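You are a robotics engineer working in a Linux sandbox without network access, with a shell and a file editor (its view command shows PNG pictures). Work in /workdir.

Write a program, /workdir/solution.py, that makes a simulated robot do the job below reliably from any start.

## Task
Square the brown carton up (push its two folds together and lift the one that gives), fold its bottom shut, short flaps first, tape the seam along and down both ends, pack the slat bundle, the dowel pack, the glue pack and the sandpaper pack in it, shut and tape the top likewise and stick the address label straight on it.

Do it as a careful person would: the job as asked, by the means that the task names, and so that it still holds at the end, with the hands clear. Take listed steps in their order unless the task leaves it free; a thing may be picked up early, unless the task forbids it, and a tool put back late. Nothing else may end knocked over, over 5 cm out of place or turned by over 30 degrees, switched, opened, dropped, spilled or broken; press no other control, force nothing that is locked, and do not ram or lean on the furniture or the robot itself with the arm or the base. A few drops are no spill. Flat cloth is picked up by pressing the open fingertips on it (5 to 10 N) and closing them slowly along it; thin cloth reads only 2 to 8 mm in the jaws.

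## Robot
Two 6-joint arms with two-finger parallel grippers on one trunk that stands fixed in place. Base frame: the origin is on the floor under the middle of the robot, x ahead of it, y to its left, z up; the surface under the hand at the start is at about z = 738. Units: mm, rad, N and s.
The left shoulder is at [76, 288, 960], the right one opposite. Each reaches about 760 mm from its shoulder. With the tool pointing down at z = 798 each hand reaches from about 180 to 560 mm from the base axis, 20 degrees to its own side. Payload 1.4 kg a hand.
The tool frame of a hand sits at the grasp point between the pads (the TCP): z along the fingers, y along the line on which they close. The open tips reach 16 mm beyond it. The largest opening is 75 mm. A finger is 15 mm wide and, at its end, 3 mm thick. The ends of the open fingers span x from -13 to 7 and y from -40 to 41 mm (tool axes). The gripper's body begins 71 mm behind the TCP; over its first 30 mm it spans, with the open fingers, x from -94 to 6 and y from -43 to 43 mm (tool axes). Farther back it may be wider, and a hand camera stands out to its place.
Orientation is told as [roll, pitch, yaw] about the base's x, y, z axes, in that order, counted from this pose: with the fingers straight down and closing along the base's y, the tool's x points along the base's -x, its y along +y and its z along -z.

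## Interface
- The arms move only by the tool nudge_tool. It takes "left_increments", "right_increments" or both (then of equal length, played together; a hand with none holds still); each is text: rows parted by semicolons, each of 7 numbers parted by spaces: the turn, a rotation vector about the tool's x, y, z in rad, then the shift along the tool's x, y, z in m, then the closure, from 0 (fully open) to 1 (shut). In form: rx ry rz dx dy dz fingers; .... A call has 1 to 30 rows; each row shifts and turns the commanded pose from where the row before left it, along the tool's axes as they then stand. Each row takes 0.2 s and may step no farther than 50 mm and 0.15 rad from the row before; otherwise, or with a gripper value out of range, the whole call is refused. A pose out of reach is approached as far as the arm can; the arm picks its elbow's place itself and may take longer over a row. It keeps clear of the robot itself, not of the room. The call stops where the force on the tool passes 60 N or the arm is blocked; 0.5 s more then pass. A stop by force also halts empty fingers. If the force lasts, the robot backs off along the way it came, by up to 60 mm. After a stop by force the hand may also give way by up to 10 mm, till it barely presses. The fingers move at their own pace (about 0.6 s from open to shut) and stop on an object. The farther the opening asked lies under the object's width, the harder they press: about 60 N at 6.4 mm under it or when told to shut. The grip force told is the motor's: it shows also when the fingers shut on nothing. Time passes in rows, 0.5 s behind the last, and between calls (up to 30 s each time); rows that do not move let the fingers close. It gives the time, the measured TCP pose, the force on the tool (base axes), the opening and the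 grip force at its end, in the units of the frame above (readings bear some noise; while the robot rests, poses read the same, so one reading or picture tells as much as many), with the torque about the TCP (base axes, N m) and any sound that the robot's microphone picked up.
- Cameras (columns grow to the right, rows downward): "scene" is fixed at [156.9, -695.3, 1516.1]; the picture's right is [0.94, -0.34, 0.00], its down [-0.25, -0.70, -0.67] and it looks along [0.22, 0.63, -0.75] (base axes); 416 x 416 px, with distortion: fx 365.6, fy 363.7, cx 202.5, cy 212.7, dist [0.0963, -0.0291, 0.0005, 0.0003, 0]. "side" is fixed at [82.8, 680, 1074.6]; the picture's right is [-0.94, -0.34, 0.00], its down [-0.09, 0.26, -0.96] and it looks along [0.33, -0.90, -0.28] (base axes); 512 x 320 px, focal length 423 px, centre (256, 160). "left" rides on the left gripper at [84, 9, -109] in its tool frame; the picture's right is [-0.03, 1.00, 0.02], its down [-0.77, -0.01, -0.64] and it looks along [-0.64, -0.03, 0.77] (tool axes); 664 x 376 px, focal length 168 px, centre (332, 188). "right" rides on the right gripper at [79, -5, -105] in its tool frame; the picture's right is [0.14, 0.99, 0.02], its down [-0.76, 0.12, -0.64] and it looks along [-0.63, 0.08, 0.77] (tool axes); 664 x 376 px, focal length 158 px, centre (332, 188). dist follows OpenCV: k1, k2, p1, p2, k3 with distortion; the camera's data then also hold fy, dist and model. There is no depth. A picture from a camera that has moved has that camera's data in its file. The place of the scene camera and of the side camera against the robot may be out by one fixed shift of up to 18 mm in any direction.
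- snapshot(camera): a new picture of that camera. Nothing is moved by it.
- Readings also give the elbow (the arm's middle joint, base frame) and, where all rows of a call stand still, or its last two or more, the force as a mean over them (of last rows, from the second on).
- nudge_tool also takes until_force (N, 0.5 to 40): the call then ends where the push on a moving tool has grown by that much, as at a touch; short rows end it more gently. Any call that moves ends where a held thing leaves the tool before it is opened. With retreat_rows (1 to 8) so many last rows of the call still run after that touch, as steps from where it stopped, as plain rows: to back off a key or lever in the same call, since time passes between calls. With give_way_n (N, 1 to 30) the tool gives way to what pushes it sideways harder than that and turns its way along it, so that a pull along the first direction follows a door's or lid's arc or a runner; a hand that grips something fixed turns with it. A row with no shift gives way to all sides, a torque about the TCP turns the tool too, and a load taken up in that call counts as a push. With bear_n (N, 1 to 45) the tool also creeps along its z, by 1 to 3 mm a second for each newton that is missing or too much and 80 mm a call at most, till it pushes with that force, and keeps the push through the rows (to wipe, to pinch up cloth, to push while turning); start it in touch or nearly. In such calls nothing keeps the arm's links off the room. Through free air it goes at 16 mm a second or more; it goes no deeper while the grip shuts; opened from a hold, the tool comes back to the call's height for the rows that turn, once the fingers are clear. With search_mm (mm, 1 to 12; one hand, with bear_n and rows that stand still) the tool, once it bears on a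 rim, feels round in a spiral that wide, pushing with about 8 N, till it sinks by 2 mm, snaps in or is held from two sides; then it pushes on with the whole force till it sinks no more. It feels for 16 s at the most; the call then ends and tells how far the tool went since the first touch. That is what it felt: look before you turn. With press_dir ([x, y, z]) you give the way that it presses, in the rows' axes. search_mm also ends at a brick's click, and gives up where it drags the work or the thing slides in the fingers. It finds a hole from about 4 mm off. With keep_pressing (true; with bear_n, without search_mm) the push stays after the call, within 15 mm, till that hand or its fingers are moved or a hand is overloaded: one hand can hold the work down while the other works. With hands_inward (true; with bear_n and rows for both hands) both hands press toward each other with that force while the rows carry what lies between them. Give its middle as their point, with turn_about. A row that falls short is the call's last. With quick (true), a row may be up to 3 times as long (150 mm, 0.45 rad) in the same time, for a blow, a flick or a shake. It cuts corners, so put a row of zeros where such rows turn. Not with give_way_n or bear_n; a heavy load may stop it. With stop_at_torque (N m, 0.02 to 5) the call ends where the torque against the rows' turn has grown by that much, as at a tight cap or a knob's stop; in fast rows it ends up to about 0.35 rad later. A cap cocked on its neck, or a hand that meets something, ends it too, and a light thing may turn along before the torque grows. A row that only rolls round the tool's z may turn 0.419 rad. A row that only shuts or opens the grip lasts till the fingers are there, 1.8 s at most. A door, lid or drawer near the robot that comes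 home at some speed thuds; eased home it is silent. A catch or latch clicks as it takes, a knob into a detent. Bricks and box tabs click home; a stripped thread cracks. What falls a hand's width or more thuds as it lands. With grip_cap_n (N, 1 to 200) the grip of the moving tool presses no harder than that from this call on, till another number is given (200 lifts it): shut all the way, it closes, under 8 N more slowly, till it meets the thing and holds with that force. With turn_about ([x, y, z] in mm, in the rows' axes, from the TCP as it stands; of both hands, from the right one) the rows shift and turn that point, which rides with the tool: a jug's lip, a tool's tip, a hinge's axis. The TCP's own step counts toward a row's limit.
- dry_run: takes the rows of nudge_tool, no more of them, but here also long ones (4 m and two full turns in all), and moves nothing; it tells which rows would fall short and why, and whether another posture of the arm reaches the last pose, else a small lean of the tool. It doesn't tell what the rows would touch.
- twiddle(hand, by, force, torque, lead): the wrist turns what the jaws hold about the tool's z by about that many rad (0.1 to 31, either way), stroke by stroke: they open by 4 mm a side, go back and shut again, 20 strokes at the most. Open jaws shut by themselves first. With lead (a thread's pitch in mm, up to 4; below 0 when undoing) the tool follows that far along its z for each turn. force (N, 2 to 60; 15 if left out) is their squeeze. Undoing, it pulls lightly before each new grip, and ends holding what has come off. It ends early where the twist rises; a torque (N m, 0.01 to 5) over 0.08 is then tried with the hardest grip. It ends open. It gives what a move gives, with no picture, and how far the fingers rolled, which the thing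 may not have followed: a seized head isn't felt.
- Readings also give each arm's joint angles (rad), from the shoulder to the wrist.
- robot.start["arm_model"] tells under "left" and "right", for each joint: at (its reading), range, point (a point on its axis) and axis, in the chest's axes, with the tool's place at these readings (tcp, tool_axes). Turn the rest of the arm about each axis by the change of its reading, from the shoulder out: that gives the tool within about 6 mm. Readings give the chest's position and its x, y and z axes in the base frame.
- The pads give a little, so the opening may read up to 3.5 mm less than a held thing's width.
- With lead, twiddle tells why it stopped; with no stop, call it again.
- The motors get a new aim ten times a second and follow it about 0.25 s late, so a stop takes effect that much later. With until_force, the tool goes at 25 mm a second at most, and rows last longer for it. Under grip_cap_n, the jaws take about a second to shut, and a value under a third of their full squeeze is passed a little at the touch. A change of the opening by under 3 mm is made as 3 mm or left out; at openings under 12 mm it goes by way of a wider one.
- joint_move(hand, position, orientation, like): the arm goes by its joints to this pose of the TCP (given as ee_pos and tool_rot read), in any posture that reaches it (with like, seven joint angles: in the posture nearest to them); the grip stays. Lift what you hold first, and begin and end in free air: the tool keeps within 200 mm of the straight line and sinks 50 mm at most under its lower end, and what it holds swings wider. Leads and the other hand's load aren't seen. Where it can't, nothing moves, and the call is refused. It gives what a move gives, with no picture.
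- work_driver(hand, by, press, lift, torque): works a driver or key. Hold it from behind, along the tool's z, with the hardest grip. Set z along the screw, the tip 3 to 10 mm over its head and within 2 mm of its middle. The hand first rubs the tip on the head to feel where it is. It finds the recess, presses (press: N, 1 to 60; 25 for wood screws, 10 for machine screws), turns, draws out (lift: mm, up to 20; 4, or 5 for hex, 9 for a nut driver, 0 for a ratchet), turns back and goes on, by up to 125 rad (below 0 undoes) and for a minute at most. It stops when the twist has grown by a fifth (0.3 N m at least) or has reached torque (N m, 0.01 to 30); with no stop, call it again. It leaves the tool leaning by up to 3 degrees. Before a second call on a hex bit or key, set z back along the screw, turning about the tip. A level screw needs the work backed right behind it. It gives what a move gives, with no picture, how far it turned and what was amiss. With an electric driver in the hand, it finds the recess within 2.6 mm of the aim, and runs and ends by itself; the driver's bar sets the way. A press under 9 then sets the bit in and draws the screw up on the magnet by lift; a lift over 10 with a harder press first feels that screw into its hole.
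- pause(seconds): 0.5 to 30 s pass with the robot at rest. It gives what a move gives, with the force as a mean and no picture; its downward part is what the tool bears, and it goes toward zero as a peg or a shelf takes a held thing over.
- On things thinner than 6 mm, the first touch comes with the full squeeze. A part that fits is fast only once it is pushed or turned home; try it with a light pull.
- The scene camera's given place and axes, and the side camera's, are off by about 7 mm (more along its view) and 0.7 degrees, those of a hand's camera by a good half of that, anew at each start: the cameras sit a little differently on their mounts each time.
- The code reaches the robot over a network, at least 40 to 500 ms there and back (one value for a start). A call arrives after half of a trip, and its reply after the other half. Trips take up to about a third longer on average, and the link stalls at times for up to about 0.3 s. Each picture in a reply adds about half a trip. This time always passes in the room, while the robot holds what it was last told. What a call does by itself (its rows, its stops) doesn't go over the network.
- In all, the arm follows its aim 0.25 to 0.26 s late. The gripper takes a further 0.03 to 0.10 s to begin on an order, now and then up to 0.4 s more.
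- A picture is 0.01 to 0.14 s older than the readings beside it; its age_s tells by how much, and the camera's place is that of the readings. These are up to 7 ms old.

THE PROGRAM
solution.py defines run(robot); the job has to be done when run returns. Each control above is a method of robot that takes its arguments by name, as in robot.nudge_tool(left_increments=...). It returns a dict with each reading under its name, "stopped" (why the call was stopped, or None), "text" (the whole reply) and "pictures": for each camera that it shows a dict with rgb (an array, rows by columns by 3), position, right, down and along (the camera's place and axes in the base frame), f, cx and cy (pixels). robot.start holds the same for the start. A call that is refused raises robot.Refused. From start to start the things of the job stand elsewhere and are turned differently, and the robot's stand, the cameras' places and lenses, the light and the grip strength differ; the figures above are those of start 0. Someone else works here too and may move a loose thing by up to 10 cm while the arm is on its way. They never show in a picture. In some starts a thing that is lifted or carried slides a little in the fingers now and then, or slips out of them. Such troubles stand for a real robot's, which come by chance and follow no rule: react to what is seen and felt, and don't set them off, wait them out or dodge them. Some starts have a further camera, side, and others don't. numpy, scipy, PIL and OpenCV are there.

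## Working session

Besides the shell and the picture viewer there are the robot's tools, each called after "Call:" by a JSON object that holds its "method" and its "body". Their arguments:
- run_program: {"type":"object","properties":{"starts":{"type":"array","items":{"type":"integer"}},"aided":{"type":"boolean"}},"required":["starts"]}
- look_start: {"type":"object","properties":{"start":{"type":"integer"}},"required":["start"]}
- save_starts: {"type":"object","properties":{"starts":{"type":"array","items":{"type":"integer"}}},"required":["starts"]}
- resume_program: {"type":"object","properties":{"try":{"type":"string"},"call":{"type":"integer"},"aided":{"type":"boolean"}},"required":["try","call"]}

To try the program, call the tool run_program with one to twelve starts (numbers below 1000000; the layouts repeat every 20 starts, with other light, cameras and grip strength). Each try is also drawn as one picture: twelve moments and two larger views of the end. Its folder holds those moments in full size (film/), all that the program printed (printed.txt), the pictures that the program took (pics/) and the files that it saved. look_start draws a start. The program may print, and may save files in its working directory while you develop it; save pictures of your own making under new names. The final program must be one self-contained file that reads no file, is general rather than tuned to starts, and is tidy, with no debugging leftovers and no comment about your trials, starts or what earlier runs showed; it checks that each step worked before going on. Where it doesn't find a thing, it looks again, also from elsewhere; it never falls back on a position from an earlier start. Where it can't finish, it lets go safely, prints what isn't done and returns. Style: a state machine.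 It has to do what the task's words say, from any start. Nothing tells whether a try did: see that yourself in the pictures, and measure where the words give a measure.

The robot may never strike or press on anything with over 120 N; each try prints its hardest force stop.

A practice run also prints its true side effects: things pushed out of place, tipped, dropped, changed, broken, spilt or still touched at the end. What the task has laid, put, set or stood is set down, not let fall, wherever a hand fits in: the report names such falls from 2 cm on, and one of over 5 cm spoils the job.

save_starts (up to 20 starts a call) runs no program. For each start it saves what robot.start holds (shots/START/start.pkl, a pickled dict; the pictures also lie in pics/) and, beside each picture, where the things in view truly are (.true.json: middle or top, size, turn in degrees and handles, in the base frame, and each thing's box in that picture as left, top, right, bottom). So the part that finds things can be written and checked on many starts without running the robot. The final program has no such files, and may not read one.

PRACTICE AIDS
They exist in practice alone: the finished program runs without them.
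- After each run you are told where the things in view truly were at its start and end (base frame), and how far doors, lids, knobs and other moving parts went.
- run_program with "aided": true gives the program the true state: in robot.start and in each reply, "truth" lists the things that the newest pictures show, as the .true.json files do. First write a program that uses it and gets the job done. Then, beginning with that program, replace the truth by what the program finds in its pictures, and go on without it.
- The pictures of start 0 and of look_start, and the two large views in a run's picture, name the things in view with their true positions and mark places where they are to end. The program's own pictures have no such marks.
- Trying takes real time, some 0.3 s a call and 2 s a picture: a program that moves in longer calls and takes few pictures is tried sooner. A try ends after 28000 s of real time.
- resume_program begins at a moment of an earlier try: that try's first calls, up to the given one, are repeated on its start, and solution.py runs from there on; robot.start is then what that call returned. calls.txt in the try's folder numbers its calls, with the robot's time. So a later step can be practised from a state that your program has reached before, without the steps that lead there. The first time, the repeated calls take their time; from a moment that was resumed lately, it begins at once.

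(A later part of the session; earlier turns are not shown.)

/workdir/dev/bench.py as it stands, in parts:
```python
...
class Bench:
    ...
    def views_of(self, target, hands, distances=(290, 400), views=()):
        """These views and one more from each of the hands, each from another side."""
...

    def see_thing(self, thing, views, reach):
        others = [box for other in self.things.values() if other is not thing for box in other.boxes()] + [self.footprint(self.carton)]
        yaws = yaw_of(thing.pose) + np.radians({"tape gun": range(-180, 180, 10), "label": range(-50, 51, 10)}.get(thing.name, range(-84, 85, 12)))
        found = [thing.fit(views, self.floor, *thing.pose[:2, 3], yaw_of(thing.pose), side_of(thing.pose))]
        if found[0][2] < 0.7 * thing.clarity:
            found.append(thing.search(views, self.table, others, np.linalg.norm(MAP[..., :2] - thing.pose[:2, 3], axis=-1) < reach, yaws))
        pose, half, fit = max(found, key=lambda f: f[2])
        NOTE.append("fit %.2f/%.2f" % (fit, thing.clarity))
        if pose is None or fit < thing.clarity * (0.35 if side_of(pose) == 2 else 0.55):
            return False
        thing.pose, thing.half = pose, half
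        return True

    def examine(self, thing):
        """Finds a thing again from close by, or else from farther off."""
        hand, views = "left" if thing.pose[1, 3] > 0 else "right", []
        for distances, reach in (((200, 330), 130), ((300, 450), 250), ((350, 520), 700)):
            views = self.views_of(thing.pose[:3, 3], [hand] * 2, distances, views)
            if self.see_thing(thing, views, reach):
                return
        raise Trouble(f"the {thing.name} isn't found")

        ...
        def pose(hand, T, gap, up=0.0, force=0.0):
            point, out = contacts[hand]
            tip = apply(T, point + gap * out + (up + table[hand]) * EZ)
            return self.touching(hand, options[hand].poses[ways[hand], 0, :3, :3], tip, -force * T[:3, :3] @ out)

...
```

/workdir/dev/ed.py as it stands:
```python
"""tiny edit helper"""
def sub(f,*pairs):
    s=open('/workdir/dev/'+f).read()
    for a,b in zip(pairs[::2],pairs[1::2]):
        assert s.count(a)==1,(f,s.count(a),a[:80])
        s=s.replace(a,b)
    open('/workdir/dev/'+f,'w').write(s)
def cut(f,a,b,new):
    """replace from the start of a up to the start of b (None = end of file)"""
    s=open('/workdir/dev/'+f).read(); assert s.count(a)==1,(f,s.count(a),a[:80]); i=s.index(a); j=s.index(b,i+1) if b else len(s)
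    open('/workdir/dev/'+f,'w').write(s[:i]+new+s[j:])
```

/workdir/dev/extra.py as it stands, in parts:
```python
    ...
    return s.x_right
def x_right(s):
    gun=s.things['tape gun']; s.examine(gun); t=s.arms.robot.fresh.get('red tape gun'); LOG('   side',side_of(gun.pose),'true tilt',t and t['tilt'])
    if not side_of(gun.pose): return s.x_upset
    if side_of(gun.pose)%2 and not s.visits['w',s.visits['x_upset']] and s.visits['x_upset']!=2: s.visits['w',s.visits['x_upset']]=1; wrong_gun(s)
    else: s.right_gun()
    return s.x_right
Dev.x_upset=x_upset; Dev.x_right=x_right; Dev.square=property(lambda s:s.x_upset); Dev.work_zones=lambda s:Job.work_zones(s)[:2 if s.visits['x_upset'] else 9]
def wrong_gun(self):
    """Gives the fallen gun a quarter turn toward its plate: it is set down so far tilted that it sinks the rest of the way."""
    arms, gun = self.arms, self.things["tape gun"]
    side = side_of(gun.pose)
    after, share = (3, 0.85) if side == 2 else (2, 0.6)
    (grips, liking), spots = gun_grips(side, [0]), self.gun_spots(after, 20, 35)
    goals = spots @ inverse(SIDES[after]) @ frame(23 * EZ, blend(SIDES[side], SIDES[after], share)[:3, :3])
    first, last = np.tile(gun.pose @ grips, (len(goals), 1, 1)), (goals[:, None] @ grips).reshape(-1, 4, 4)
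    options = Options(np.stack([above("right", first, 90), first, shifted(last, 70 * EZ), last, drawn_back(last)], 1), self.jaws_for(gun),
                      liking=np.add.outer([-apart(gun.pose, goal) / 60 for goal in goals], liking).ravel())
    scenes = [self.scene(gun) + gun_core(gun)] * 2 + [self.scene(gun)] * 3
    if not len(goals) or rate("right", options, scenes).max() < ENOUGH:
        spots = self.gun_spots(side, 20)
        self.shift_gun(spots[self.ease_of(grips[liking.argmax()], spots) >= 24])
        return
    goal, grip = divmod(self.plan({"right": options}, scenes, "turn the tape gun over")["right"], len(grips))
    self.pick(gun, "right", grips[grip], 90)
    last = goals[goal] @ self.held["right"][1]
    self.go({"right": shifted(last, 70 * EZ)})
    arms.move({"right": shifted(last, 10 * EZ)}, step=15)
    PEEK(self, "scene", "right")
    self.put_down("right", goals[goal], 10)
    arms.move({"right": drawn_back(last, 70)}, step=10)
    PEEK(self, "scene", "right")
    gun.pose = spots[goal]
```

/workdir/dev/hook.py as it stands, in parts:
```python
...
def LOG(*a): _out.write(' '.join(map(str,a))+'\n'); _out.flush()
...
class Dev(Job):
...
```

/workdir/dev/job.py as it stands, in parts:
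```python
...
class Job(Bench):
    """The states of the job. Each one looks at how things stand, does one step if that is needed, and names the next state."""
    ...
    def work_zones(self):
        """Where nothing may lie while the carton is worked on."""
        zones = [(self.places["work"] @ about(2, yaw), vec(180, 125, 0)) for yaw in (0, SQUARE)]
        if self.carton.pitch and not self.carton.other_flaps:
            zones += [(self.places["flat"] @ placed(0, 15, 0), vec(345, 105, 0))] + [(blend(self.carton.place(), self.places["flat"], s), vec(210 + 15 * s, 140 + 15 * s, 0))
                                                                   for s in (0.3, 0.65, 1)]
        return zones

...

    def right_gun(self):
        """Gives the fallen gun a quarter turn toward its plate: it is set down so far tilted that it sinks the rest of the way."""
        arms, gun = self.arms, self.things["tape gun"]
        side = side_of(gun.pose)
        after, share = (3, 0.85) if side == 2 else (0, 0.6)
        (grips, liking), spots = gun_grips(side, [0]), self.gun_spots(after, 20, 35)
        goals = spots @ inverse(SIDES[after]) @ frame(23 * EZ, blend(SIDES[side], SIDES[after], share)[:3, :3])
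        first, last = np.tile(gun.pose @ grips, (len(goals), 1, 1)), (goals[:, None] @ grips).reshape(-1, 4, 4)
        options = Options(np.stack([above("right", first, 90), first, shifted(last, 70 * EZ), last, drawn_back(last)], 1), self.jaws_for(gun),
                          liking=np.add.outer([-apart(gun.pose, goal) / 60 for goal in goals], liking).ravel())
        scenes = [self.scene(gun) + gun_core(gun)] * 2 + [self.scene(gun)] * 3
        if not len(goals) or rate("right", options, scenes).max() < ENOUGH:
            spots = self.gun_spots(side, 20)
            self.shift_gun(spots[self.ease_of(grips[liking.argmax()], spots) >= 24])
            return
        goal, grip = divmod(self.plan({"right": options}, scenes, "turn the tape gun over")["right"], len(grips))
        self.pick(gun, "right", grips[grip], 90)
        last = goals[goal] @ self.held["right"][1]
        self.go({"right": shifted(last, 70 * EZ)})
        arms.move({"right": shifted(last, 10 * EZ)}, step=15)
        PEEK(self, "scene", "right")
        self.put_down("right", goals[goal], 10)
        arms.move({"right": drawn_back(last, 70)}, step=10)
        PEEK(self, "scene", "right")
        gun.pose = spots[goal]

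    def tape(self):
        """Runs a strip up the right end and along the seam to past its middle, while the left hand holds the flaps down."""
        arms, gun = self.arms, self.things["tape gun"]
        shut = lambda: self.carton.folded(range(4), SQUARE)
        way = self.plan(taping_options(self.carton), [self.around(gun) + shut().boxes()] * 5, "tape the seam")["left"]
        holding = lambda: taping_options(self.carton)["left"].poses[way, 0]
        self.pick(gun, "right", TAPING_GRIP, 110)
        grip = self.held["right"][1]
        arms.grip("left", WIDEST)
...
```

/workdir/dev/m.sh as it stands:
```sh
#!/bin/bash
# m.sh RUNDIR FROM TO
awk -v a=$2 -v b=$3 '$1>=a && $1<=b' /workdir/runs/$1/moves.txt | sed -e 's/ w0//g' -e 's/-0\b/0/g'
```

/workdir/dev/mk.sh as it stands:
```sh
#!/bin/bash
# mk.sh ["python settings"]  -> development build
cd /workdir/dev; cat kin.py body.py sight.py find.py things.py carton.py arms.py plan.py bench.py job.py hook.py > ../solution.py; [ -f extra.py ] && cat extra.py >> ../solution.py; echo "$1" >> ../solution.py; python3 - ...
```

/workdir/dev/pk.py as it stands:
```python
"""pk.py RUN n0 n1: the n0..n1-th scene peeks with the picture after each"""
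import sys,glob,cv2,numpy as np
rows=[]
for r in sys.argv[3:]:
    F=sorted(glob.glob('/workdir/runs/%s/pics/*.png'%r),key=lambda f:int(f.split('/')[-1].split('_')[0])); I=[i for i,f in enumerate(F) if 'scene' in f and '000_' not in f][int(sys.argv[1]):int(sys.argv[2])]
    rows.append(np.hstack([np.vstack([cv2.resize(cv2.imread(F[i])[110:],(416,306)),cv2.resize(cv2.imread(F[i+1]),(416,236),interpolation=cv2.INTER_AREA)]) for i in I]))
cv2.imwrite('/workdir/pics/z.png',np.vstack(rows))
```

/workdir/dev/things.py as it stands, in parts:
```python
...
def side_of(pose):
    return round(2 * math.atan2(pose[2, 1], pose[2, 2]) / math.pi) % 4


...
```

Call:
{"method": "run_program", "body": {"starts": [18,6,15], "aided": true}}

```text
start 18: the program ran to its end; ended at 356 s after 158 calls; force stops 0; side effects: none; picture: runs/078_start18/film.png
truly, at the start (base frame, mm): brown carton middle [313.0, -82.0, 738.0], turned -69.0 degrees; slat bundle middle [371.0, 151.0, 747.0], turned -11.0 degrees; brown carton inside top [271.0, -98.0, 824.0], turned -69.0 degrees; dowel pack middle [588.0, 211.0, 752.0], turned 19.0 degrees; glue pack middle [579.0, -119.0, 753.0], turned 175.0 degrees; sandpaper pack middle [370.0, 251.0, 748.0], turned -121.0 degrees; address label middle [584.0, -389.0, 811.0], turned -97.0 degrees; brown carton back wall middle [375.0, -240.0, 747.0], turned to 178.0 degrees (shut 90.0, open 0.0); brown carton back bottom flap middle [288.0, -274.0, 747.0], turned to 0.0 degrees (shut 90.0, open 0.0); brown carton back top flap middle [462.0, -206.0, 747.0], turned to 0.0 degrees (shut 90.0, open 0.0); brown carton right top flap middle [471.0, -240.0, 741.0], turned to -0.0 degrees (shut 90.0, open 0.0); brown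 carton left wall middle [300.0, -49.0, 744.0], turned to 2.0 degrees (shut 90.0, open 0.0); brown carton front bottom flap middle [226.0, -116.0, 738.0], turned to 0.0 degrees (shut 90.0, open 0.0); brown carton front top flap middle [400.0, -48.0, 738.0], turned to 0.0 degrees (shut 90.0, open 0.0); brown carton left bottom flap middle [216.0, -82.0, 744.0], turned to 0.0 degrees (shut 90.0, open 0.0); brown carton left top flap middle [384.0, -16.0, 744.0], turned to 0.0 degrees (shut 90.0, open 0.0)
truly, at the end (base frame, mm): brown carton middle [378.0, 89.0, 738.0], turned -93.0 degrees; slat bundle middle [260.0, 378.0, 747.0], turned 80.0 degrees; brown carton inside top [334.0, 91.0, 824.0], turned -93.0 degrees; dowel pack middle [461.0, 416.0, 752.0], turned 100.0 degrees; glue pack middle [225.0, -640.0, 753.0], turned 100.0 degrees; sandpaper pack middle [360.0, 439.0, 748.0], turned -100.0 degrees; address label middle [584.0, -389.0, 811.0], turned -97.0 degrees; red tape gun middle [454.0, -631.0, 765.0], turned 26.0 degrees; label feeder middle [609.0, -393.0, 773.0], turned -97.0 degrees; brown carton left top flap middle [469.0, 121.0, 744.0], turned to 0.0 degrees (shut 90.0, open 0.0); brown carton left wall middle [380.0, 125.0, 744.0], turned to 2.0 degrees (shut 90.0, open 0.0); brown carton front top flap middle [472.0, 85.0, 738.0], turned to 0.0 degrees (shut 90.0, open 0.0); brown carton left bottom flap middle [290.0, 129.0, 744.0], turned to 0.0 degrees (shut 90.0, open 0.0); brown carton front bottom flap middle [284.0, 94.0, 738.0], turned to 0.0 degrees (shut 90.0, open 0.0); brown carton back top flap middle [464.0, -84.0, 747.0], turned to 0.0 degrees (shut 90.0, open 0.0)
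truly, parts that move: brown carton back wall turns from 90 (shut) to 0 (open) degrees: 178 at the start, 178 to 178 on the way, 178 at the end; brown carton back bottom flap turns from 90 (shut) to 0 (open) degrees: 0 at the start, 0 to 0 on the way, 0 at the end; brown carton back top flap turns from 90 (shut) to 0 (open) degrees: 0 at the start, 0 to 0 on the way, 0 at the end; brown carton right top flap turns from 90 (shut) to 0 (open) degrees: -0 at the start, -0 to -0 on the way, -0 at the end; brown carton left wall turns from 90 (shut) to 0 (open) degrees: 2 at the start, 2 to 2 on the way, 2 at the end; brown carton front bottom flap turns from 90 (shut) to 0 (open) degrees: 0 at the start, 0 to 0 on the way, 0 at the end; brown carton front top flap turns from 90 (shut) to 0 (open) degrees: 0 at the start, 0 to 0 on the way, 0 at the end; brown carton left bottom flap turns from 90 (shut) to 0 (open) degrees: 0 at the start, 0 to 0 on the way, 0 at the end

start 6: the program ran to its end; ended at 328 s after 161 calls; force stops 0; side effects: none; picture: runs/078_start6/film.png
truly, at the start (base frame, mm): brown carton middle [379.0, 44.0, 732.0], turned -64.0 degrees; slat bundle middle [357.0, 212.0, 742.0], turned 23.0 degrees; brown carton inside top [339.0, 24.0, 819.0], turned -64.0 degrees; dowel pack middle [404.0, 449.0, 747.0], turned 153.0 degrees; glue pack middle [506.0, 299.0, 748.0], turned -84.0 degrees; sandpaper pack middle [604.0, 135.0, 743.0], turned 83.0 degrees; address label middle [661.0, -267.0, 805.0], turned -80.0 degrees; brown carton front bottom flap middle [295.0, 3.0, 732.0], turned to 0.0 degrees (shut 90.0, open 0.0); brown carton left bottom flap middle [283.0, 36.0, 739.0], turned to 0.0 degrees (shut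 90.0, open 0.0); brown carton back bottom flap middle [368.0, -150.0, 742.0], turned to 0.0 degrees (shut 90.0, open 0.0); brown carton left wall middle [364.0, 75.0, 739.0], turned to 2.0 degrees (shut 90.0, open 0.0); brown carton left top flap middle [445.0, 114.0, 739.0], turned to 0.0 degrees (shut 90.0, open 0.0); brown carton back wall middle [453.0, -110.0, 742.0], turned to 178.0 degrees (shut 90.0, open 0.0); brown carton front top flap middle [464.0, 84.0, 732.0], turned to 0.0 degrees (shut 90.0, open 0.0); brown carton back top flap middle [537.0, -69.0, 742.0], turned to 0.0 degrees (shut 90.0, open 0.0); red tape gun middle [412.0, -320.0, 759.0], turned 8.0 degrees
truly, at the end (base frame, mm): brown carton middle [361.0, 183.0, 732.0], turned -85.0 degrees; slat bundle middle [282.0, 519.0, 742.0], turned 20.0 degrees; brown carton inside top [317.0, 179.0, 819.0], turned -85.0 degrees; dowel pack middle [444.0, 559.0, 747.0], turned -80.0 degrees; glue pack middle [561.0, 282.0, 748.0], turned -80.0 degrees; sandpaper pack middle [541.0, 422.0, 743.0], turned 100.0 degrees; address label middle [661.0, -267.0, 805.0], turned -80.0 degrees; red tape gun middle [484.0, -478.0, 759.0], turned -106.0 degrees; brown carton left top flap middle [447.0, 226.0, 739.0], turned to 0.0 degrees (shut 90.0, open 0.0); brown carton front top flap middle [454.0, 191.0, 732.0], turned to 0.0 degrees (shut 90.0, open 0.0); brown carton left wall middle [358.0, 218.0, 739.0], turned to 2.0 degrees (shut 90.0, open 0.0); brown carton back top flap middle [469.0, 22.0, 742.0], turned to 0.0 degrees (shut 90.0, open 0.0); brown carton left bottom flap middle [268.0, 210.0, 739.0], turned to 0.0 degrees (shut 90.0, open 0.0); brown carton back wall middle [376.0, 13.0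, 742.0], turned to 178.0 degrees (shut 90.0, open 0.0); brown carton front bottom flap middle [267.0, 174.0, 732.0], turned to 0.0 degrees (shut 90.0, open 0.0); carton leaflet middle [772.0, 183.0, 863.0], turned -77.0 degrees
truly, parts that move: brown carton front bottom flap turns from 90 (shut) to 0 (open) degrees: 0 at the start, 0 to 0 on the way, 0 at the end; brown carton left bottom flap turns from 90 (shut) to 0 (open) degrees: 0 at the start, 0 to 0 on the way, 0 at the end; brown carton back bottom flap turns from 90 (shut) to 0 (open) degrees: 0 at the start, 0 to 0 on the way, 0 at the end; brown carton left wall turns from 90 (shut) to 0 (open) degrees: 2 at the start, 2 to 2 on the way, 2 at the end; brown carton left top flap turns from 90 (shut) to 0 (open) degrees: 0 at the start, 0 to 0 on the way, 0 at the end; brown carton back wall turns from 90 (shut) to 0 (open) degrees: 178 at the start, 178 to 178 on the way, 178 at the end; brown carton front top flap turns from 90 (shut) to 0 (open) degrees: 0 at the start, 0 to 0 on the way, 0 at the end; brown carton back top flap turns from 90 (shut) to 0 (open) degrees: 0 at the start, 0 to 0 on the way, 0 at the end
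x upset: the move ended early: stopped in row 6 (right hand): the held thing left the tool; the commanded pose is now the measured one

start 15: the program ran to its end; ended at 373 s after 145 calls; force stops 0; side effects: none; picture: runs/078_start15/film.png
truly, at the start (base frame, mm): brown carton middle [359.0, -124.0, 743.0], turned -95.0 degrees; slat bundle middle [432.0, 63.0, 753.0], turned 157.0 degrees; brown carton inside top [314.0, -120.0, 829.0], turned -95.0 degrees; dowel pack middle [409.0, 261.0, 758.0], turned -146.0 degrees; glue pack middle [562.0, 162.0, 759.0], turned -159.0 degrees; sandpaper pack middle [557.0, -165.0, 754.0], turned 106.0 degrees; address label middle [516.0, -497.0, 816.0], turned -103.0 degrees; brown carton back wall middle [343.0, -293.0, 753.0], turned to 178.0 degrees (shut 90.0, open 0.0); brown carton back bottom flap middle [249.0, -285.0, 753.0], turned to 0.0 degrees (shut 90.0, open 0.0); brown carton back top flap middle [436.0, -302.0, 753.0], turned to 0.0 degrees (shut 90.0, open 0.0); brown carton front bottom flap middle [265.0, -116.0, 743.0], turned to 0.0 degrees (shut 90.0, open 0.0); brown carton left wall middle [362.0, -89.0, 750.0], turned to 2.0 degrees (shut 90.0, open 0.0); brown carton left bottom flap middle [272.0, -81.0, 750.0], turned to 0.0 degrees (shut 90.0, open 0.0); brown carton front top flap middle [452.0, -133.0, 743.0], turned to 0.0 degrees (shut 90.0, open 0.0); brown carton left top flap middle [451.0, -97.0, 750.0], turned to 0.0 degrees (shut 90.0, open 0.0); red tape gun middle [297.0, -519.0, 770.0], turned 33.0 degrees
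truly, at the end (base frame, mm): brown carton middle [379.0, 87.0, 743.0], turned -89.0 degrees; slat bundle middle [362.0, 380.0, 753.0], turned -180.0 degrees; brown carton inside top [334.0, 86.0, 829.0], turned -89.0 degrees; dowel pack middle [577.0, 184.0, 758.0], turned -80.0 degrees; glue pack middle [556.0, 311.0, 759.0], turned -100.0 degrees; sandpaper pack middle [562.0, -336.0, 754.0], turned 81.0 degrees; address label middle [523.0, -499.0, 833.0], turned -103.0 degrees; brown carton left wall middle [378.0, 122.0, 750.0], turned to 2.0 degrees (shut 90.0, open 0.0); brown carton left bottom flap middle [288.0, 120.0, 750.0], turned to 0.0 degrees (shut 90.0, open 0.0); brown carton front bottom flap middle [285.0, 85.0, 743.0], turned to 0.0 degrees (shut 90.0, open 0.0); red tape gun middle [363.0, -495.0, 770.0], turned 87.0 degrees; brown carton left top flap middle [468.0, 124.0, 750.0], turned to 0.0 degrees (shut 90.0, open 0.0); brown carton front top flap middle [473.0, 89.0, 743.0], turned to 0.0 degrees (shut 90.0, open 0.0); brown carton back wall middle [383.0, -83.0, 753.0], turned to 178.0 degrees (shut 90.0, open 0.0); brown carton back bottom flap middle [289.0, -85.0, 753.0], turned to 0.0 degrees (shut 90.0, open 0.0); label feeder middle [541.0, -503.0, 778.0], turned -103.0 degrees
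truly, parts that move: brown carton back wall turns from 90 (shut) to 0 (open) degrees: 178 at the start, 178 to 178 on the way, 178 at the end; brown carton back bottom flap turns from 90 (shut) to 0 (open) degrees: 0 at the start, 0 to 0 on the way, 0 at the end; brown carton back top flap turns from 90 (shut) to 0 (open) degrees: 0 at the start, 0 to 0 on the way, 0 at the end; brown carton front bottom flap turns from 90 (shut) to 0 (open) degrees: 0 at the start, 0 to 0 on the way, 0 at the end; brown carton left wall turns from 90 (shut) to 0 (open) degrees: 2 at the start, 2 to 2 on the way, 2 at the end; brown carton left bottom flap turns from 90 (shut) to 0 (open) degrees: 0 at the start, 0 to 0 on the way, 0 at the end; brown carton front top flap turns from 90 (shut) to 0 (open) degrees: 0 at the start, 0 to 0 on the way, 0 at the end; brown carton left top flap turns from 90 (shut) to 0 (open) degrees: 0 at the start, 0 to 0 on the way, 0 at the end
```

```bash
cd /workdir/runs; for r in 078_start18 078_start6 078_start15; do sed -n '/dropped/,$p' $r/out.txt | grep -E 'plan|dropped|side|TROUBLE|tape  [246]' | sed -E 's/ r az.*//; s/the tape gun//; s/see tape//; s/ +/ /g' | cut -c1-80 | tr '\n' ';'; echo; done; python3 ../dev/pk.py 0 4 078_start15
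```

```text
 dropped 1 [450 -520 811]; 130 2 False (450 -520 y105) d0 err [-14 160 -25] fit 0.00/0.87; 134 4 False (450 -520 y105) d0 err [-14 160 -25] fit 0.43/0.87; 139 6 True (463 -678 y40) d296 fit 0.55/0.87; side 0 true tilt None; 143 2 True (461 -680 y40) d3 err [-3 -0 -0] fit 0.85/0.87; 143 plan move 83; 158 2 True (453 -629 y26) d23 err [-1 2 0] fit 0.86/0.87;
 dropped 2 [510 -520 807]; 161 2 True (480 -482 y-104) d145 err [-4 -4 2] fit 0.69/0.78; side 0 true tilt 0;
 dropped 1 [360 -520 901]; 116 2 False (360 -520 y90) d0 err [-65 21 4] fit 0.12/0.84; 120 4 False (360 -520 y90) d0 err [-65 21 4] fit 0.42/0.84; 125 6 True (422 -543 y86) d75 err [-3 -2 -0] fit 0.48/0.84; side 0 true tilt 0; 129 2 True (425 -541 y86) d4 err [-0 -0 0] fit 0.72/0.84; 129 plan move 70; 145 2 True (359 -497 y87) d4 err [-4 -2 -0] fit 0.85/0.84;Traceback (most recent call last):
  File "/workdir/runs/../dev/pk.py", line 6, in <module>
    rows.append(np.hstack([np.vstack([cv2.resize(cv2.imread(F[i])[110:],(416,306)),cv2.resize(cv2.imread(F[i+1]),(416,236),interpolation=cv2.INTER_AREA)]) for i in I]))
                ~~~~~~~~~^^^^^^^^^^^^^^^^^^^^^^^^^^^^^^^^^^^^^^^^^^^^^^^^^^^^^^^^^^^^^^^^^^^^^^^^^^^^^^^^^^^^^^^^^^^^^^^^^^^^^^^^^^^^^^^^^^^^^^^^^^^^^^^^^^^^^^^^^^^^^^
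    return _nx.concatenate(arrs, 1, dtype=dtype, casting=casting)
           ~~~~~~~~~~~~~~~^^^^^^^^^^^^^^^^^^^^^^^^^^^^^^^^^^^^^^^
ValueError: need at least one array to concatenate
```

View /workdir/pics/z.png

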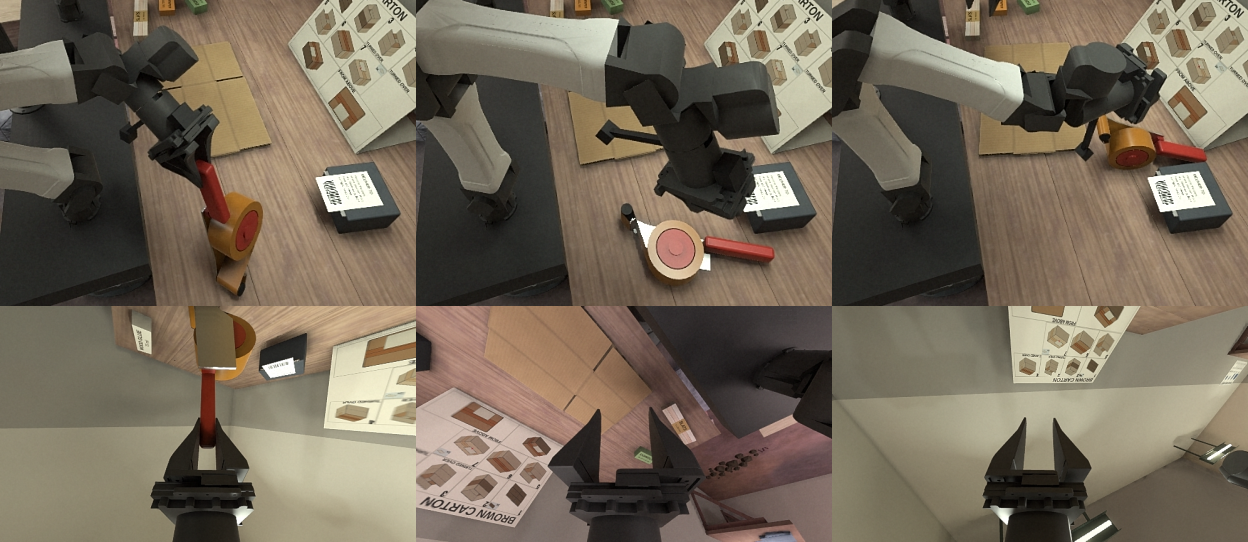

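```bash
cd /workdir/dev && python3 - <<'E'
from ed import *
import textwrap
sub('bench.py','''        if pose is None or fit < thing.clarity * (0.35 if side_of(pose) == 2 else 0.55):
            return False
        thing.pose, thing.half = pose, half
        return True
''','''        if fit > 0.33 * thing.clarity:
            thing.pose, thing.half = pose, half
        return fit > (0.4 if side_of(thing.pose) == 2 else 0.55) * thing.clarity
''','''    def see_thing(self, thing, views, reach):
''','''    def see_thing(self, thing, views, reach):
        """Takes the thing to be where it seems to be, within so many mm of its last place, and tells whether that is sure."""
''','''        for distances, reach in (((200, 330), 130), ((300, 450), 250), ((350, 520), 700)):
            views = self.views_of(thing.pose[:3, 3], [hand] * 2, distances, views)
            if self.see_thing(thing, views, reach):''','''        for distances, reach in (((200, 330), 160), ((280, 430), 280), ((350, 520), 700), ((230, 380), 160)):
            views = self.views_of(thing.pose[:3, 3], [hand] * 2, distances, views[-2:])
            if self.see_thing(thing, views[-2:], reach):''')
t=open('job.py').read(); f=t[t.index('    def right_gun'):t.index('    def tape(self)')]
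open('extra.py','w').write('''
def x_right(s):
    gun=s.things['tape gun']; s.examine(gun); t=s.arms.robot.fresh.get('red tape gun'); side=side_of(gun.pose); LOG('   side',side,'true tilt',t and t['tilt']); V=s.visits; V['s',side]+=1
    if side==0 and V['s',2] and V['again']>2: return None
    if side==0: V['again']+=bool(V['s',2]); wrong_gun(s,1,.85)
    elif side==1 and not V['s',2]: wrong_gun(s,2,.6)
    else: V['again']+=3*(side==1); s.right_gun()
    return s.x_right
Dev.x_right=x_right; Dev.square=property(lambda s:s.x_right); Dev.work_zones=lambda s:Job.work_zones(s)[:2 if s.visits['x_right'] else 9]
'''+textwrap.dedent(f).replace('right_gun(self)','wrong_gun(self,after,share)').replace('after, share = (3, 0.85) if side == 2 else (0, 0.6)',''))
E
./mk.sh "TROUBLES=2"; python3 fake.py 18 6 ;  grep -h -E 'dropped|side' /tmp/fake/{18,6}/out.txt | cut -c1-10 | tr '\n' ';'
```

```text
18 == x_right call 150 t 0 cpu 10 lim 0 DONE
6 == x_right call 149 t 0 cpu 11 lim 0 DONE
   side 0 ;   side 1 ;   side 2 ;   side 3 ;   side 0 ;   side 1 ;   side 0 ;   side 0 ;   side 1 ;   side 2 ;   side 3 ;   side 0 ;   side 1 ;   side 0 ;
```

Call:
{"method": "run_program", "body": {"starts": [18,12,10], "aided": true}}

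```text
start 18: the program ran to its end; ended at 838 s after 427 calls; force stops 0; side effects: none; picture: runs/079_start18/film.png
truly, at the start (base frame, mm): brown carton middle [313.0, -82.0, 738.0], turned -69.0 degrees; slat bundle middle [371.0, 151.0, 747.0], turned -11.0 degrees; brown carton inside top [271.0, -98.0, 824.0], turned -69.0 degrees; dowel pack middle [588.0, 211.0, 752.0], turned 19.0 degrees; glue pack middle [579.0, -119.0, 753.0], turned 175.0 degrees; sandpaper pack middle [370.0, 251.0, 748.0], turned -121.0 degrees; address label middle [584.0, -389.0, 811.0], turned -97.0 degrees; brown carton back wall middle [375.0, -240.0, 747.0], turned to 178.0 degrees (shut 90.0, open 0.0); brown carton back bottom flap middle [288.0, -274.0, 747.0], turned to 0.0 degrees (shut 90.0, open 0.0); brown carton back top flap middle [462.0, -206.0, 747.0], turned to 0.0 degrees (shut 90.0, open 0.0); brown carton right top flap middle [471.0, -240.0, 741.0], turned to -0.0 degrees (shut 90.0, open 0.0); brown carton left wall middle [300.0, -49.0, 744.0], turned to 2.0 degrees (shut 90.0, open 0.0); brown carton front bottom flap middle [226.0, -116.0, 738.0], turned to 0.0 degrees (shut 90.0, open 0.0); brown carton front top flap middle [400.0, -48.0, 738.0], turned to 0.0 degrees (shut 90.0, open 0.0); brown carton left bottom flap middle [216.0, -82.0, 744.0], turned to 0.0 degrees (shut 90.0, open 0.0); brown carton left top flap middle [384.0, -16.0, 744.0], turned to 0.0 degrees (shut 90.0, open 0.0)
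truly, at the end (base frame, mm): brown carton middle [378.0, 90.0, 738.0], turned -93.0 degrees; slat bundle middle [259.0, 378.0, 747.0], turned 80.0 degrees; brown carton inside top [333.0, 92.0, 824.0], turned -93.0 degrees; dowel pack middle [442.0, 415.0, 752.0], turned 80.0 degrees; glue pack middle [225.0, -640.0, 753.0], turned 101.0 degrees; sandpaper pack middle [360.0, 439.0, 748.0], turned -100.0 degrees; address label middle [584.0, -389.0, 811.0], turned -97.0 degrees; red tape gun middle [450.0, -434.0, 765.0], turned -35.0 degrees; brown carton left bottom flap middle [289.0, 130.0, 744.0], turned to 0.0 degrees (shut 90.0, open 0.0); brown carton front bottom flap middle [284.0, 95.0, 738.0], turned to 0.0 degrees (shut 90.0, open 0.0); brown carton left wall middle [379.0, 125.0, 744.0], turned to 2.0 degrees (shut 90.0, open 0.0); label feeder middle [609.0, -393.0, 773.0], turned -97.0 degrees; brown carton back bottom flap middle [276.0, -75.0, 747.0], turned to 0.0 degrees (shut 90.0, open 0.0); brown carton left top flap middle [469.0, 121.0, 744.0], turned to 0.0 degrees (shut 90.0, open 0.0); brown carton front top flap middle [471.0, 86.0, 738.0], turned to 0.0 degrees (shut 90.0, open 0.0); brown carton back wall middle [369.0, -79.0, 747.0], turned to 178.0 degrees (shut 90.0, open 0.0)
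truly, parts that move: brown carton back wall turns from 90 (shut) to 0 (open) degrees: 178 at the start, 178 to 178 on the way, 178 at the end; brown carton back bottom flap turns from 90 (shut) to 0 (open) degrees: 0 at the start, 0 to 0 on the way, 0 at the end; brown carton back top flap turns from 90 (shut) to 0 (open) degrees: 0 at the start, 0 to 0 on the way, 0 at the end; brown carton right top flap turns from 90 (shut) to 0 (open) degrees: -0 at the start, -0 to -0 on the way, -0 at the end; brown carton left wall turns from 90 (shut) to 0 (open) degrees: 2 at the start, 2 to 2 on the way, 2 at the end; brown carton front bottom flap turns from 90 (shut) to 0 (open) degrees: 0 at the start, 0 to 0 on the way, 0 at the end; brown carton front top flap turns from 90 (shut) to 0 (open) degrees: 0 at the start, 0 to 0 on the way, 0 at the end; brown carton left bottom flap turns from 90 (shut) to 0 (open) degrees: 0 at the start, 0 to 0 on the way, 0 at the end
x right: the tape gun has moved

start 12: the program ran to its end; ended at 776 s after 345 calls; force stops 0; side effects: none; picture: runs/079_start12/film.png
truly, at the start (base frame, mm): brown carton middle [439.0, -19.0, 733.0], turned -77.0 degrees; slat bundle middle [536.0, 250.0, 743.0], turned 13.0 degrees; brown carton inside top [395.0, -29.0, 819.0], turned -77.0 degrees; dowel pack middle [442.0, 365.0, 747.0], turned 151.0 degrees; glue pack middle [664.0, 61.0, 748.0], turned -7.0 degrees; sandpaper pack middle [597.0, 364.0, 743.0], turned -3.0 degrees; address label middle [686.0, -184.0, 806.0], turned -77.0 degrees; brown carton front bottom flap middle [347.0, -40.0, 733.0], turned to 0.0 degrees (shut 90.0, open 0.0); brown carton left bottom flap middle [343.0, -5.0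, 740.0], turned to 0.0 degrees (shut 90.0, open 0.0); brown carton back bottom flap middle [385.0, -206.0, 742.0], turned to 0.0 degrees (shut 90.0, open 0.0); brown carton left wall middle [431.0, 15.0, 740.0], turned to 2.0 degrees (shut 90.0, open 0.0); brown carton right bottom flap middle [397.0, -239.0, 736.0], turned to -0.0 degrees (shut 90.0, open 0.0); brown carton back wall middle [477.0, -185.0, 742.0], turned to 178.0 degrees (shut 90.0, open 0.0); brown carton right wall middle [485.0, -220.0, 736.0], turned to 2.0 degrees (shut 90.0, open 0.0); brown carton left top flap middle [518.0, 35.0, 740.0], turned to 0.0 degrees (shut 90.0, open 0.0); brown carton front top flap middle [530.0, 2.0, 733.0], turned to 0.0 degrees (shut 90.0, open 0.0)
truly, at the end (base frame, mm): brown carton middle [389.0, 83.0, 733.0], turned -91.0 degrees; slat bundle middle [261.0, 457.0, 743.0], turned 100.0 degrees; brown carton inside top [344.0, 83.0, 819.0], turned -91.0 degrees; dowel pack middle [382.0, 399.0, 747.0], turned 180.0 degrees; glue pack middle [502.0, 439.0, 748.0], turned 80.0 degrees; sandpaper pack middle [580.0, 362.0, 743.0], turned 80.0 degrees; address label middle [686.0, -184.0, 806.0], turned -77.0 degrees; brown carton left bottom flap middle [299.0, 119.0, 740.0], turned to 0.0 degrees (shut 90.0, open 0.0); red tape gun middle [575.0, -320.0, 760.0], turned -18.0 degrees; brown carton front bottom flap middle [295.0, 84.0, 733.0], turned to 0.0 degrees (shut 90.0, open 0.0); brown carton right top flap middle [477.0, -123.0, 736.0], turned to -0.0 degrees (shut 90.0, open 0.0); brown carton left wall middle [389.0, 118.0, 740.0], turned to 2.0 degrees (shut 90.0, open 0.0); brown carton back top flap middle [481.0, -88.0, 742.0], turned to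 0.0 degrees (shut 90.0, open 0.0); brown carton right wall middle [387.0, -122.0, 736.0], turned to 2.0 degrees (shut 90.0, open 0.0); brown carton back wall middle [387.0, -87.0, 742.0], turned to 178.0 degrees (shut 90.0, open 0.0); label feeder middle [712.0, -178.0, 768.0], turned -77.0 degrees
truly, parts that move: brown carton front bottom flap turns from 90 (shut) to 0 (open) degrees: 0 at the start, 0 to 0 on the way, 0 at the end; brown carton left bottom flap turns from 90 (shut) to 0 (open) degrees: 0 at the start, 0 to 0 on the way, 0 at the end; brown carton back bottom flap turns from 90 (shut) to 0 (open) degrees: 0 at the start, 0 to 0 on the way, 0 at the end; brown carton left wall turns from 90 (shut) to 0 (open) degrees: 2 at the start, 2 to 2 on the way, 2 at the end; brown carton right bottom flap turns from 90 (shut) to 0 (open) degrees: -0 at the start, -0 to -0 on the way, -0 at the end; brown carton back wall turns from 90 (shut) to 0 (open) degrees: 178 at the start, 178 to 178 on the way, 178 at the end; brown carton right wall turns from 90 (shut) to 0 (open) degrees: 2 at the start, 2 to 2 on the way, 2 at the end; brown carton left top flap turns from 90 (shut) to 0 (open) degrees: 0 at the start, 0 to 0 on the way, 0 at the end
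x right: the tape gun has moved

start 10: the program ran to its end; ended at 814 s after 431 calls; force stops 0; side effects: tape gun is still touched; picture: runs/079_start10/film.png
truly, at the start (base frame, mm): brown carton middle [406.0, -7.0, 736.0], turned -103.0 degrees; slat bundle middle [471.0, 188.0, 746.0], turned -24.0 degrees; brown carton inside top [362.0, 2.0, 822.0], turned -103.0 degrees; dowel pack middle [700.0, 215.0, 750.0], turned -110.0 degrees; glue pack middle [446.0, 395.0, 752.0], turned -4.0 degrees; sandpaper pack middle [502.0, 303.0, 746.0], turned -26.0 degrees; address label middle [609.0, -264.0, 809.0], turned -83.0 degrees; red tape gun middle [394.0, -423.0, 763.0], turned 23.0 degrees; brown carton left bottom flap middle [326.0, 47.0, 743.0], turned to 0.0 degrees (shut 90.0, open 0.0); brown carton left wall middle [413.0, 27.0, 743.0], turned to 2.0 degrees (shut 90.0, open 0.0); brown carton front bottom flap middle [314.0, 13.0, 736.0], turned to 0.0 degrees (shut 90.0, open 0.0); brown carton right top flap middle [448.0, -227.0, 739.0], turned to -0.0 degrees (shut 90.0, open 0.0); brown carton right wall middle [360.0, -208.0, 739.0], turned to 2.0 degrees (shut 90.0, open 0.0); brown carton back top flap middle [460.0, -194.0, 746.0], turned to 0.0 degrees (shut 90.0, open 0.0); brown carton back wall middle [368.0, -173.0, 746.0], turned to 178.0 degrees (shut 90.0, open 0.0); brown carton right bottom flap middle [273.0, -188.0, 739.0], turned to -0.0 degrees (shut 90.0, open 0.0)
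truly, at the end (base frame, mm): brown carton middle [379.0, 107.0, 736.0], turned -89.0 degrees; slat bundle middle [341.0, 475.0, 746.0], turned 80.0 degrees; brown carton inside top [334.0, 107.0, 822.0], turned -89.0 degrees; dowel pack middle [551.0, 331.0, 750.0], turned -111.0 degrees; glue pack middle [446.0, 395.0, 752.0], turned -4.0 degrees; sandpaper pack middle [441.0, 519.0, 746.0], turned 80.0 degrees; address label middle [632.0, -281.0, 818.0], turned -68.0 degrees; red tape gun middle [499.0, -312.0, 781.0], turned -31.0 degrees; brown carton left top flap middle [469.0, 143.0, 743.0], turned to 0.0 degrees (shut 90.0, open 0.0); brown carton left wall middle [379.0, 143.0, 743.0], turned to 2.0 degrees (shut 90.0, open 0.0); brown carton front top flap middle [473.0, 108.0, 736.0], turned to 0.0 degrees (shut 90.0, open 0.0); brown carton right wall middle [381.0, -98.0, 739.0], turned to 2.0 degrees (shut 90.0, open 0.0); brown carton left bottom flap middle [289.0, 142.0, 743.0], turned to 0.0 degrees (shut 90.0, open 0.0); label feeder middle [656.0, -272.0, 771.0], turned -68.0 degrees; brown carton back top flap middle [474.0, -62.0, 746.0], turned to 0.0 degrees (shut 90.0, open 0.0); brown carton back wall middle [380.0, -62.0, 746.0], turned to 178.0 degrees (shut 90.0, open 0.0)
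truly, parts that move: brown carton left bottom flap turns from 90 (shut) to 0 (open) degrees: 0 at the start, 0 to 0 on the way, 0 at the end; brown carton left wall turns from 90 (shut) to 0 (open) degrees: 2 at the start, 2 to 2 on the way, 2 at the end; brown carton front bottom flap turns from 90 (shut) to 0 (open) degrees: 0 at the start, 0 to 0 on the way, 0 at the end; brown carton right top flap turns from 90 (shut) to 0 (open) degrees: -0 at the start, -0 to -0 on the way, -0 at the end; brown carton right wall turns from 90 (shut) to 0 (open) degrees: 2 at the start, 2 to 2 on the way, 2 at the end; brown carton back top flap turns from 90 (shut) to 0 (open) degrees: 0 at the start, 0 to 0 on the way, 0 at the end; brown carton back wall turns from 90 (shut) to 0 (open) degrees: 178 at the start, 178 to 178 on the way, 178 at the end; brown carton right bottom flap turns from 90 (shut) to 0 (open) degrees: -0 at the start, -0 to -0 on the way, -0 at the end
x right: the move ended early: out of reach
x right: the move ended early: out of reach
```

```bash
cd /workdir/runs; for r in 079_start18 079_start12 079_start10; do sed -n '/== x_right/,$p' $r/out.txt | grep -E 'plan|side|TROUBLE' | sed -E 's/ r az.*//; s/the tape gun//; s/true tilt /t/; s/plan//; s/side /S/; s/ +/ /g' | cut -c1-100 | tr '\n' ';'; echo; done; python3 ../dev/pk.py 0 4 079_start18
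```

```text
 S0 t0; 100 turn over 37; S0 t0; 121 turn over 38; S0 t0; 142 turn over 37; S0 t0; 163 turn over 37; S0 t0; 184 turn over 37; S0 t0; 205 turn over 37; S0 t0; 226 turn over 37; S0 t0; 247 move 69;TROUBLE 254 x_right has moved 69 wrong_gun>shift_gun>pick>check_on; S0 t0; 264 turn over 37; S0 t0; 284 turn over 37; S0 t0; 305 turn over 38; S0 t0; 326 turn over 37; S0 t0; 347 turn over 38; S0 t0; 368 turn over 37; S0 t0; 389 turn over 37; S0 t0; 410 turn over 38;
 S0 t0; 98 turn over 37; S0 t0; 119 turn over 38; S0 t0; 140 turn over 39; S0 t0; 161 turn over 39; S0 t0; 182 turn over 39; S0 t0; 203 turn over 39; S0 t0; 224 turn over 38; S0 t0; 245 turn over 39; S2 t0; 266 turn over 50;TROUBLE 273 x_right has moved 50 right_gun>pick>check_on; S0 t0; 283 turn over 39; S0 t0; 303 turn over 39; S0 t0; 324 turn over 39; S0 t0;
 S0 t0; 83 turn over 37; S0 t0; 104 turn over 38; S0 t0; 125 turn over 38; S0 t0; 146 turn over 39; S0 t0; 167 turn over 39; S0 t0; 188 turn over 39; S0 t0; 209 turn over 39; S0 t0; 230 turn over 39; S0 t0; 251 turn over 39; S0 t0; 272 turn over 39; S0 t0; 293 turn over 39; S0 t0; 314 turn over 39; S0 t0; 335 turn over 39;TROUBLE 348 x_right the move ended early: out of reach 39 wrong_gun>put_down>grip>play>play; S0 t0; 368 turn over 40; S0 t0; 392 turn over 40; S0 t0; 416 turn over 39;TROUBLE 430 x_right the move ended early: out of reach 39 wrong_gun>put_down>grip>play>play;
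```

View /workdir/pics/z.png

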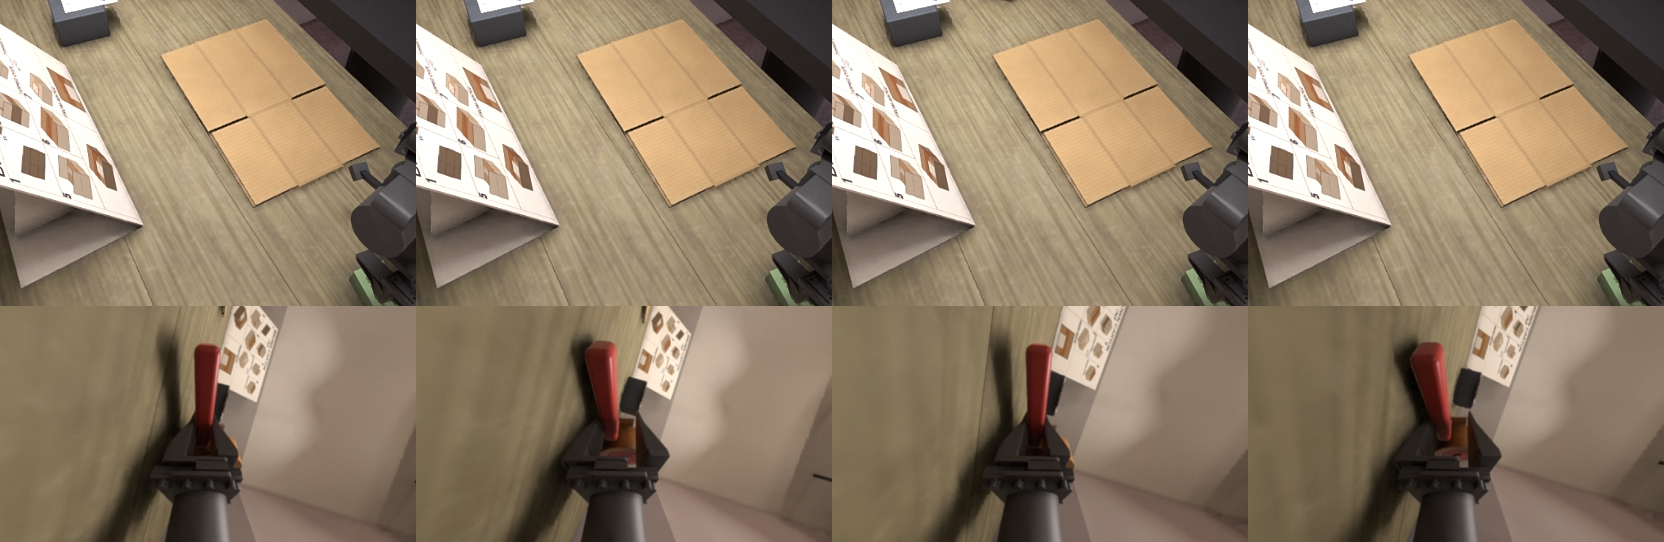

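```bash
cd /workdir/dev && grep -B2 'out of reach 39' ../runs/079_start10/out.txt | cut -c1-220 | head -3; ./m.sh 079_start10 345 349; grep -B1 'TROUBLE 835' ../runs/073_start110/out.txt | cut -c1-220; ./m.sh 073_start110 832 836; python3 - <<'E'
from ed import *
sub('extra.py',"if side==0 and V['s',2] and V['again']>2: return None","if side==0 and V['s',2] or V['x_right']>7: return None","wrong_gun(s,1,.85)","wrong_gun(s,3,1.0)","side==1 and not V['s',2]: wrong_gun(s,2,.6)","side==3 and not V['s',2]: wrong_gun(s,2,.75)")
E
./mk.sh "TROUBLES=2"; python3 fake.py 18 12 ;  grep -h -E 'dropped|side' /tmp/fake/{18,12}/out.txt | cut -c1-10 | tr '\n' ';'
```

```text
     peek 345 axis 90 C(380 23 y-90 p90 s88|-0 0 -3 -0)  [546 512 91] [399 -293 33]
   >> 348 right hand out of reach, approached as far as the arm can: row 1 (row 1: the arm can't take that pose from this posture; short by 0.0 mm and 0.087 rad
TROUBLE 348 x_right the move ended early: out of reach 39 wrong_gun>put_down>grip>play>play
346 r [402 -295 27] e[5 -4 3] F[1 0 -3] w22
347 r [402 -295 24] e[5 -4 2] F[-1 0 4] w22
348 r [400 -293 41] e[0 0 0] F[-2 -1 7] w51
   >> 835 right hand out of reach, approached as far as the arm can: row 1 (row 1: the arm can't take that pose from this posture; short by 0.0 mm and 0.052 rad
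TROUBLE 835 tape the move ended early: out of reach 18 put_down>grip>play>play
832 r [331 -469 119] e[1 -2 1] F[-1 0 -4] w22
833 r [335 -471 12] e[5 -4 7] F[0 0 -3] w22
834 r [336 -469 11] e[6 -3 5] F[1 0 0] w22
835 r [337 -470 11] e[0 0 0] F[1 0 0] w52
12 == x_right call 148 t 0 cpu 13 lim 0 DONE
18 == x_right call 150 t 0 cpu 15 lim 0 DONE
   side 0 ;   side 0 ;   side 0 ;   side 0 ;   side 0 ;   side 0 ;   side 0 ;   side 0 ;   side 0 ;   side 0 ;   side 0 ;   side 0 ;   side 0 ;   side 0 ;   side 0 ;   side 0 ;
```

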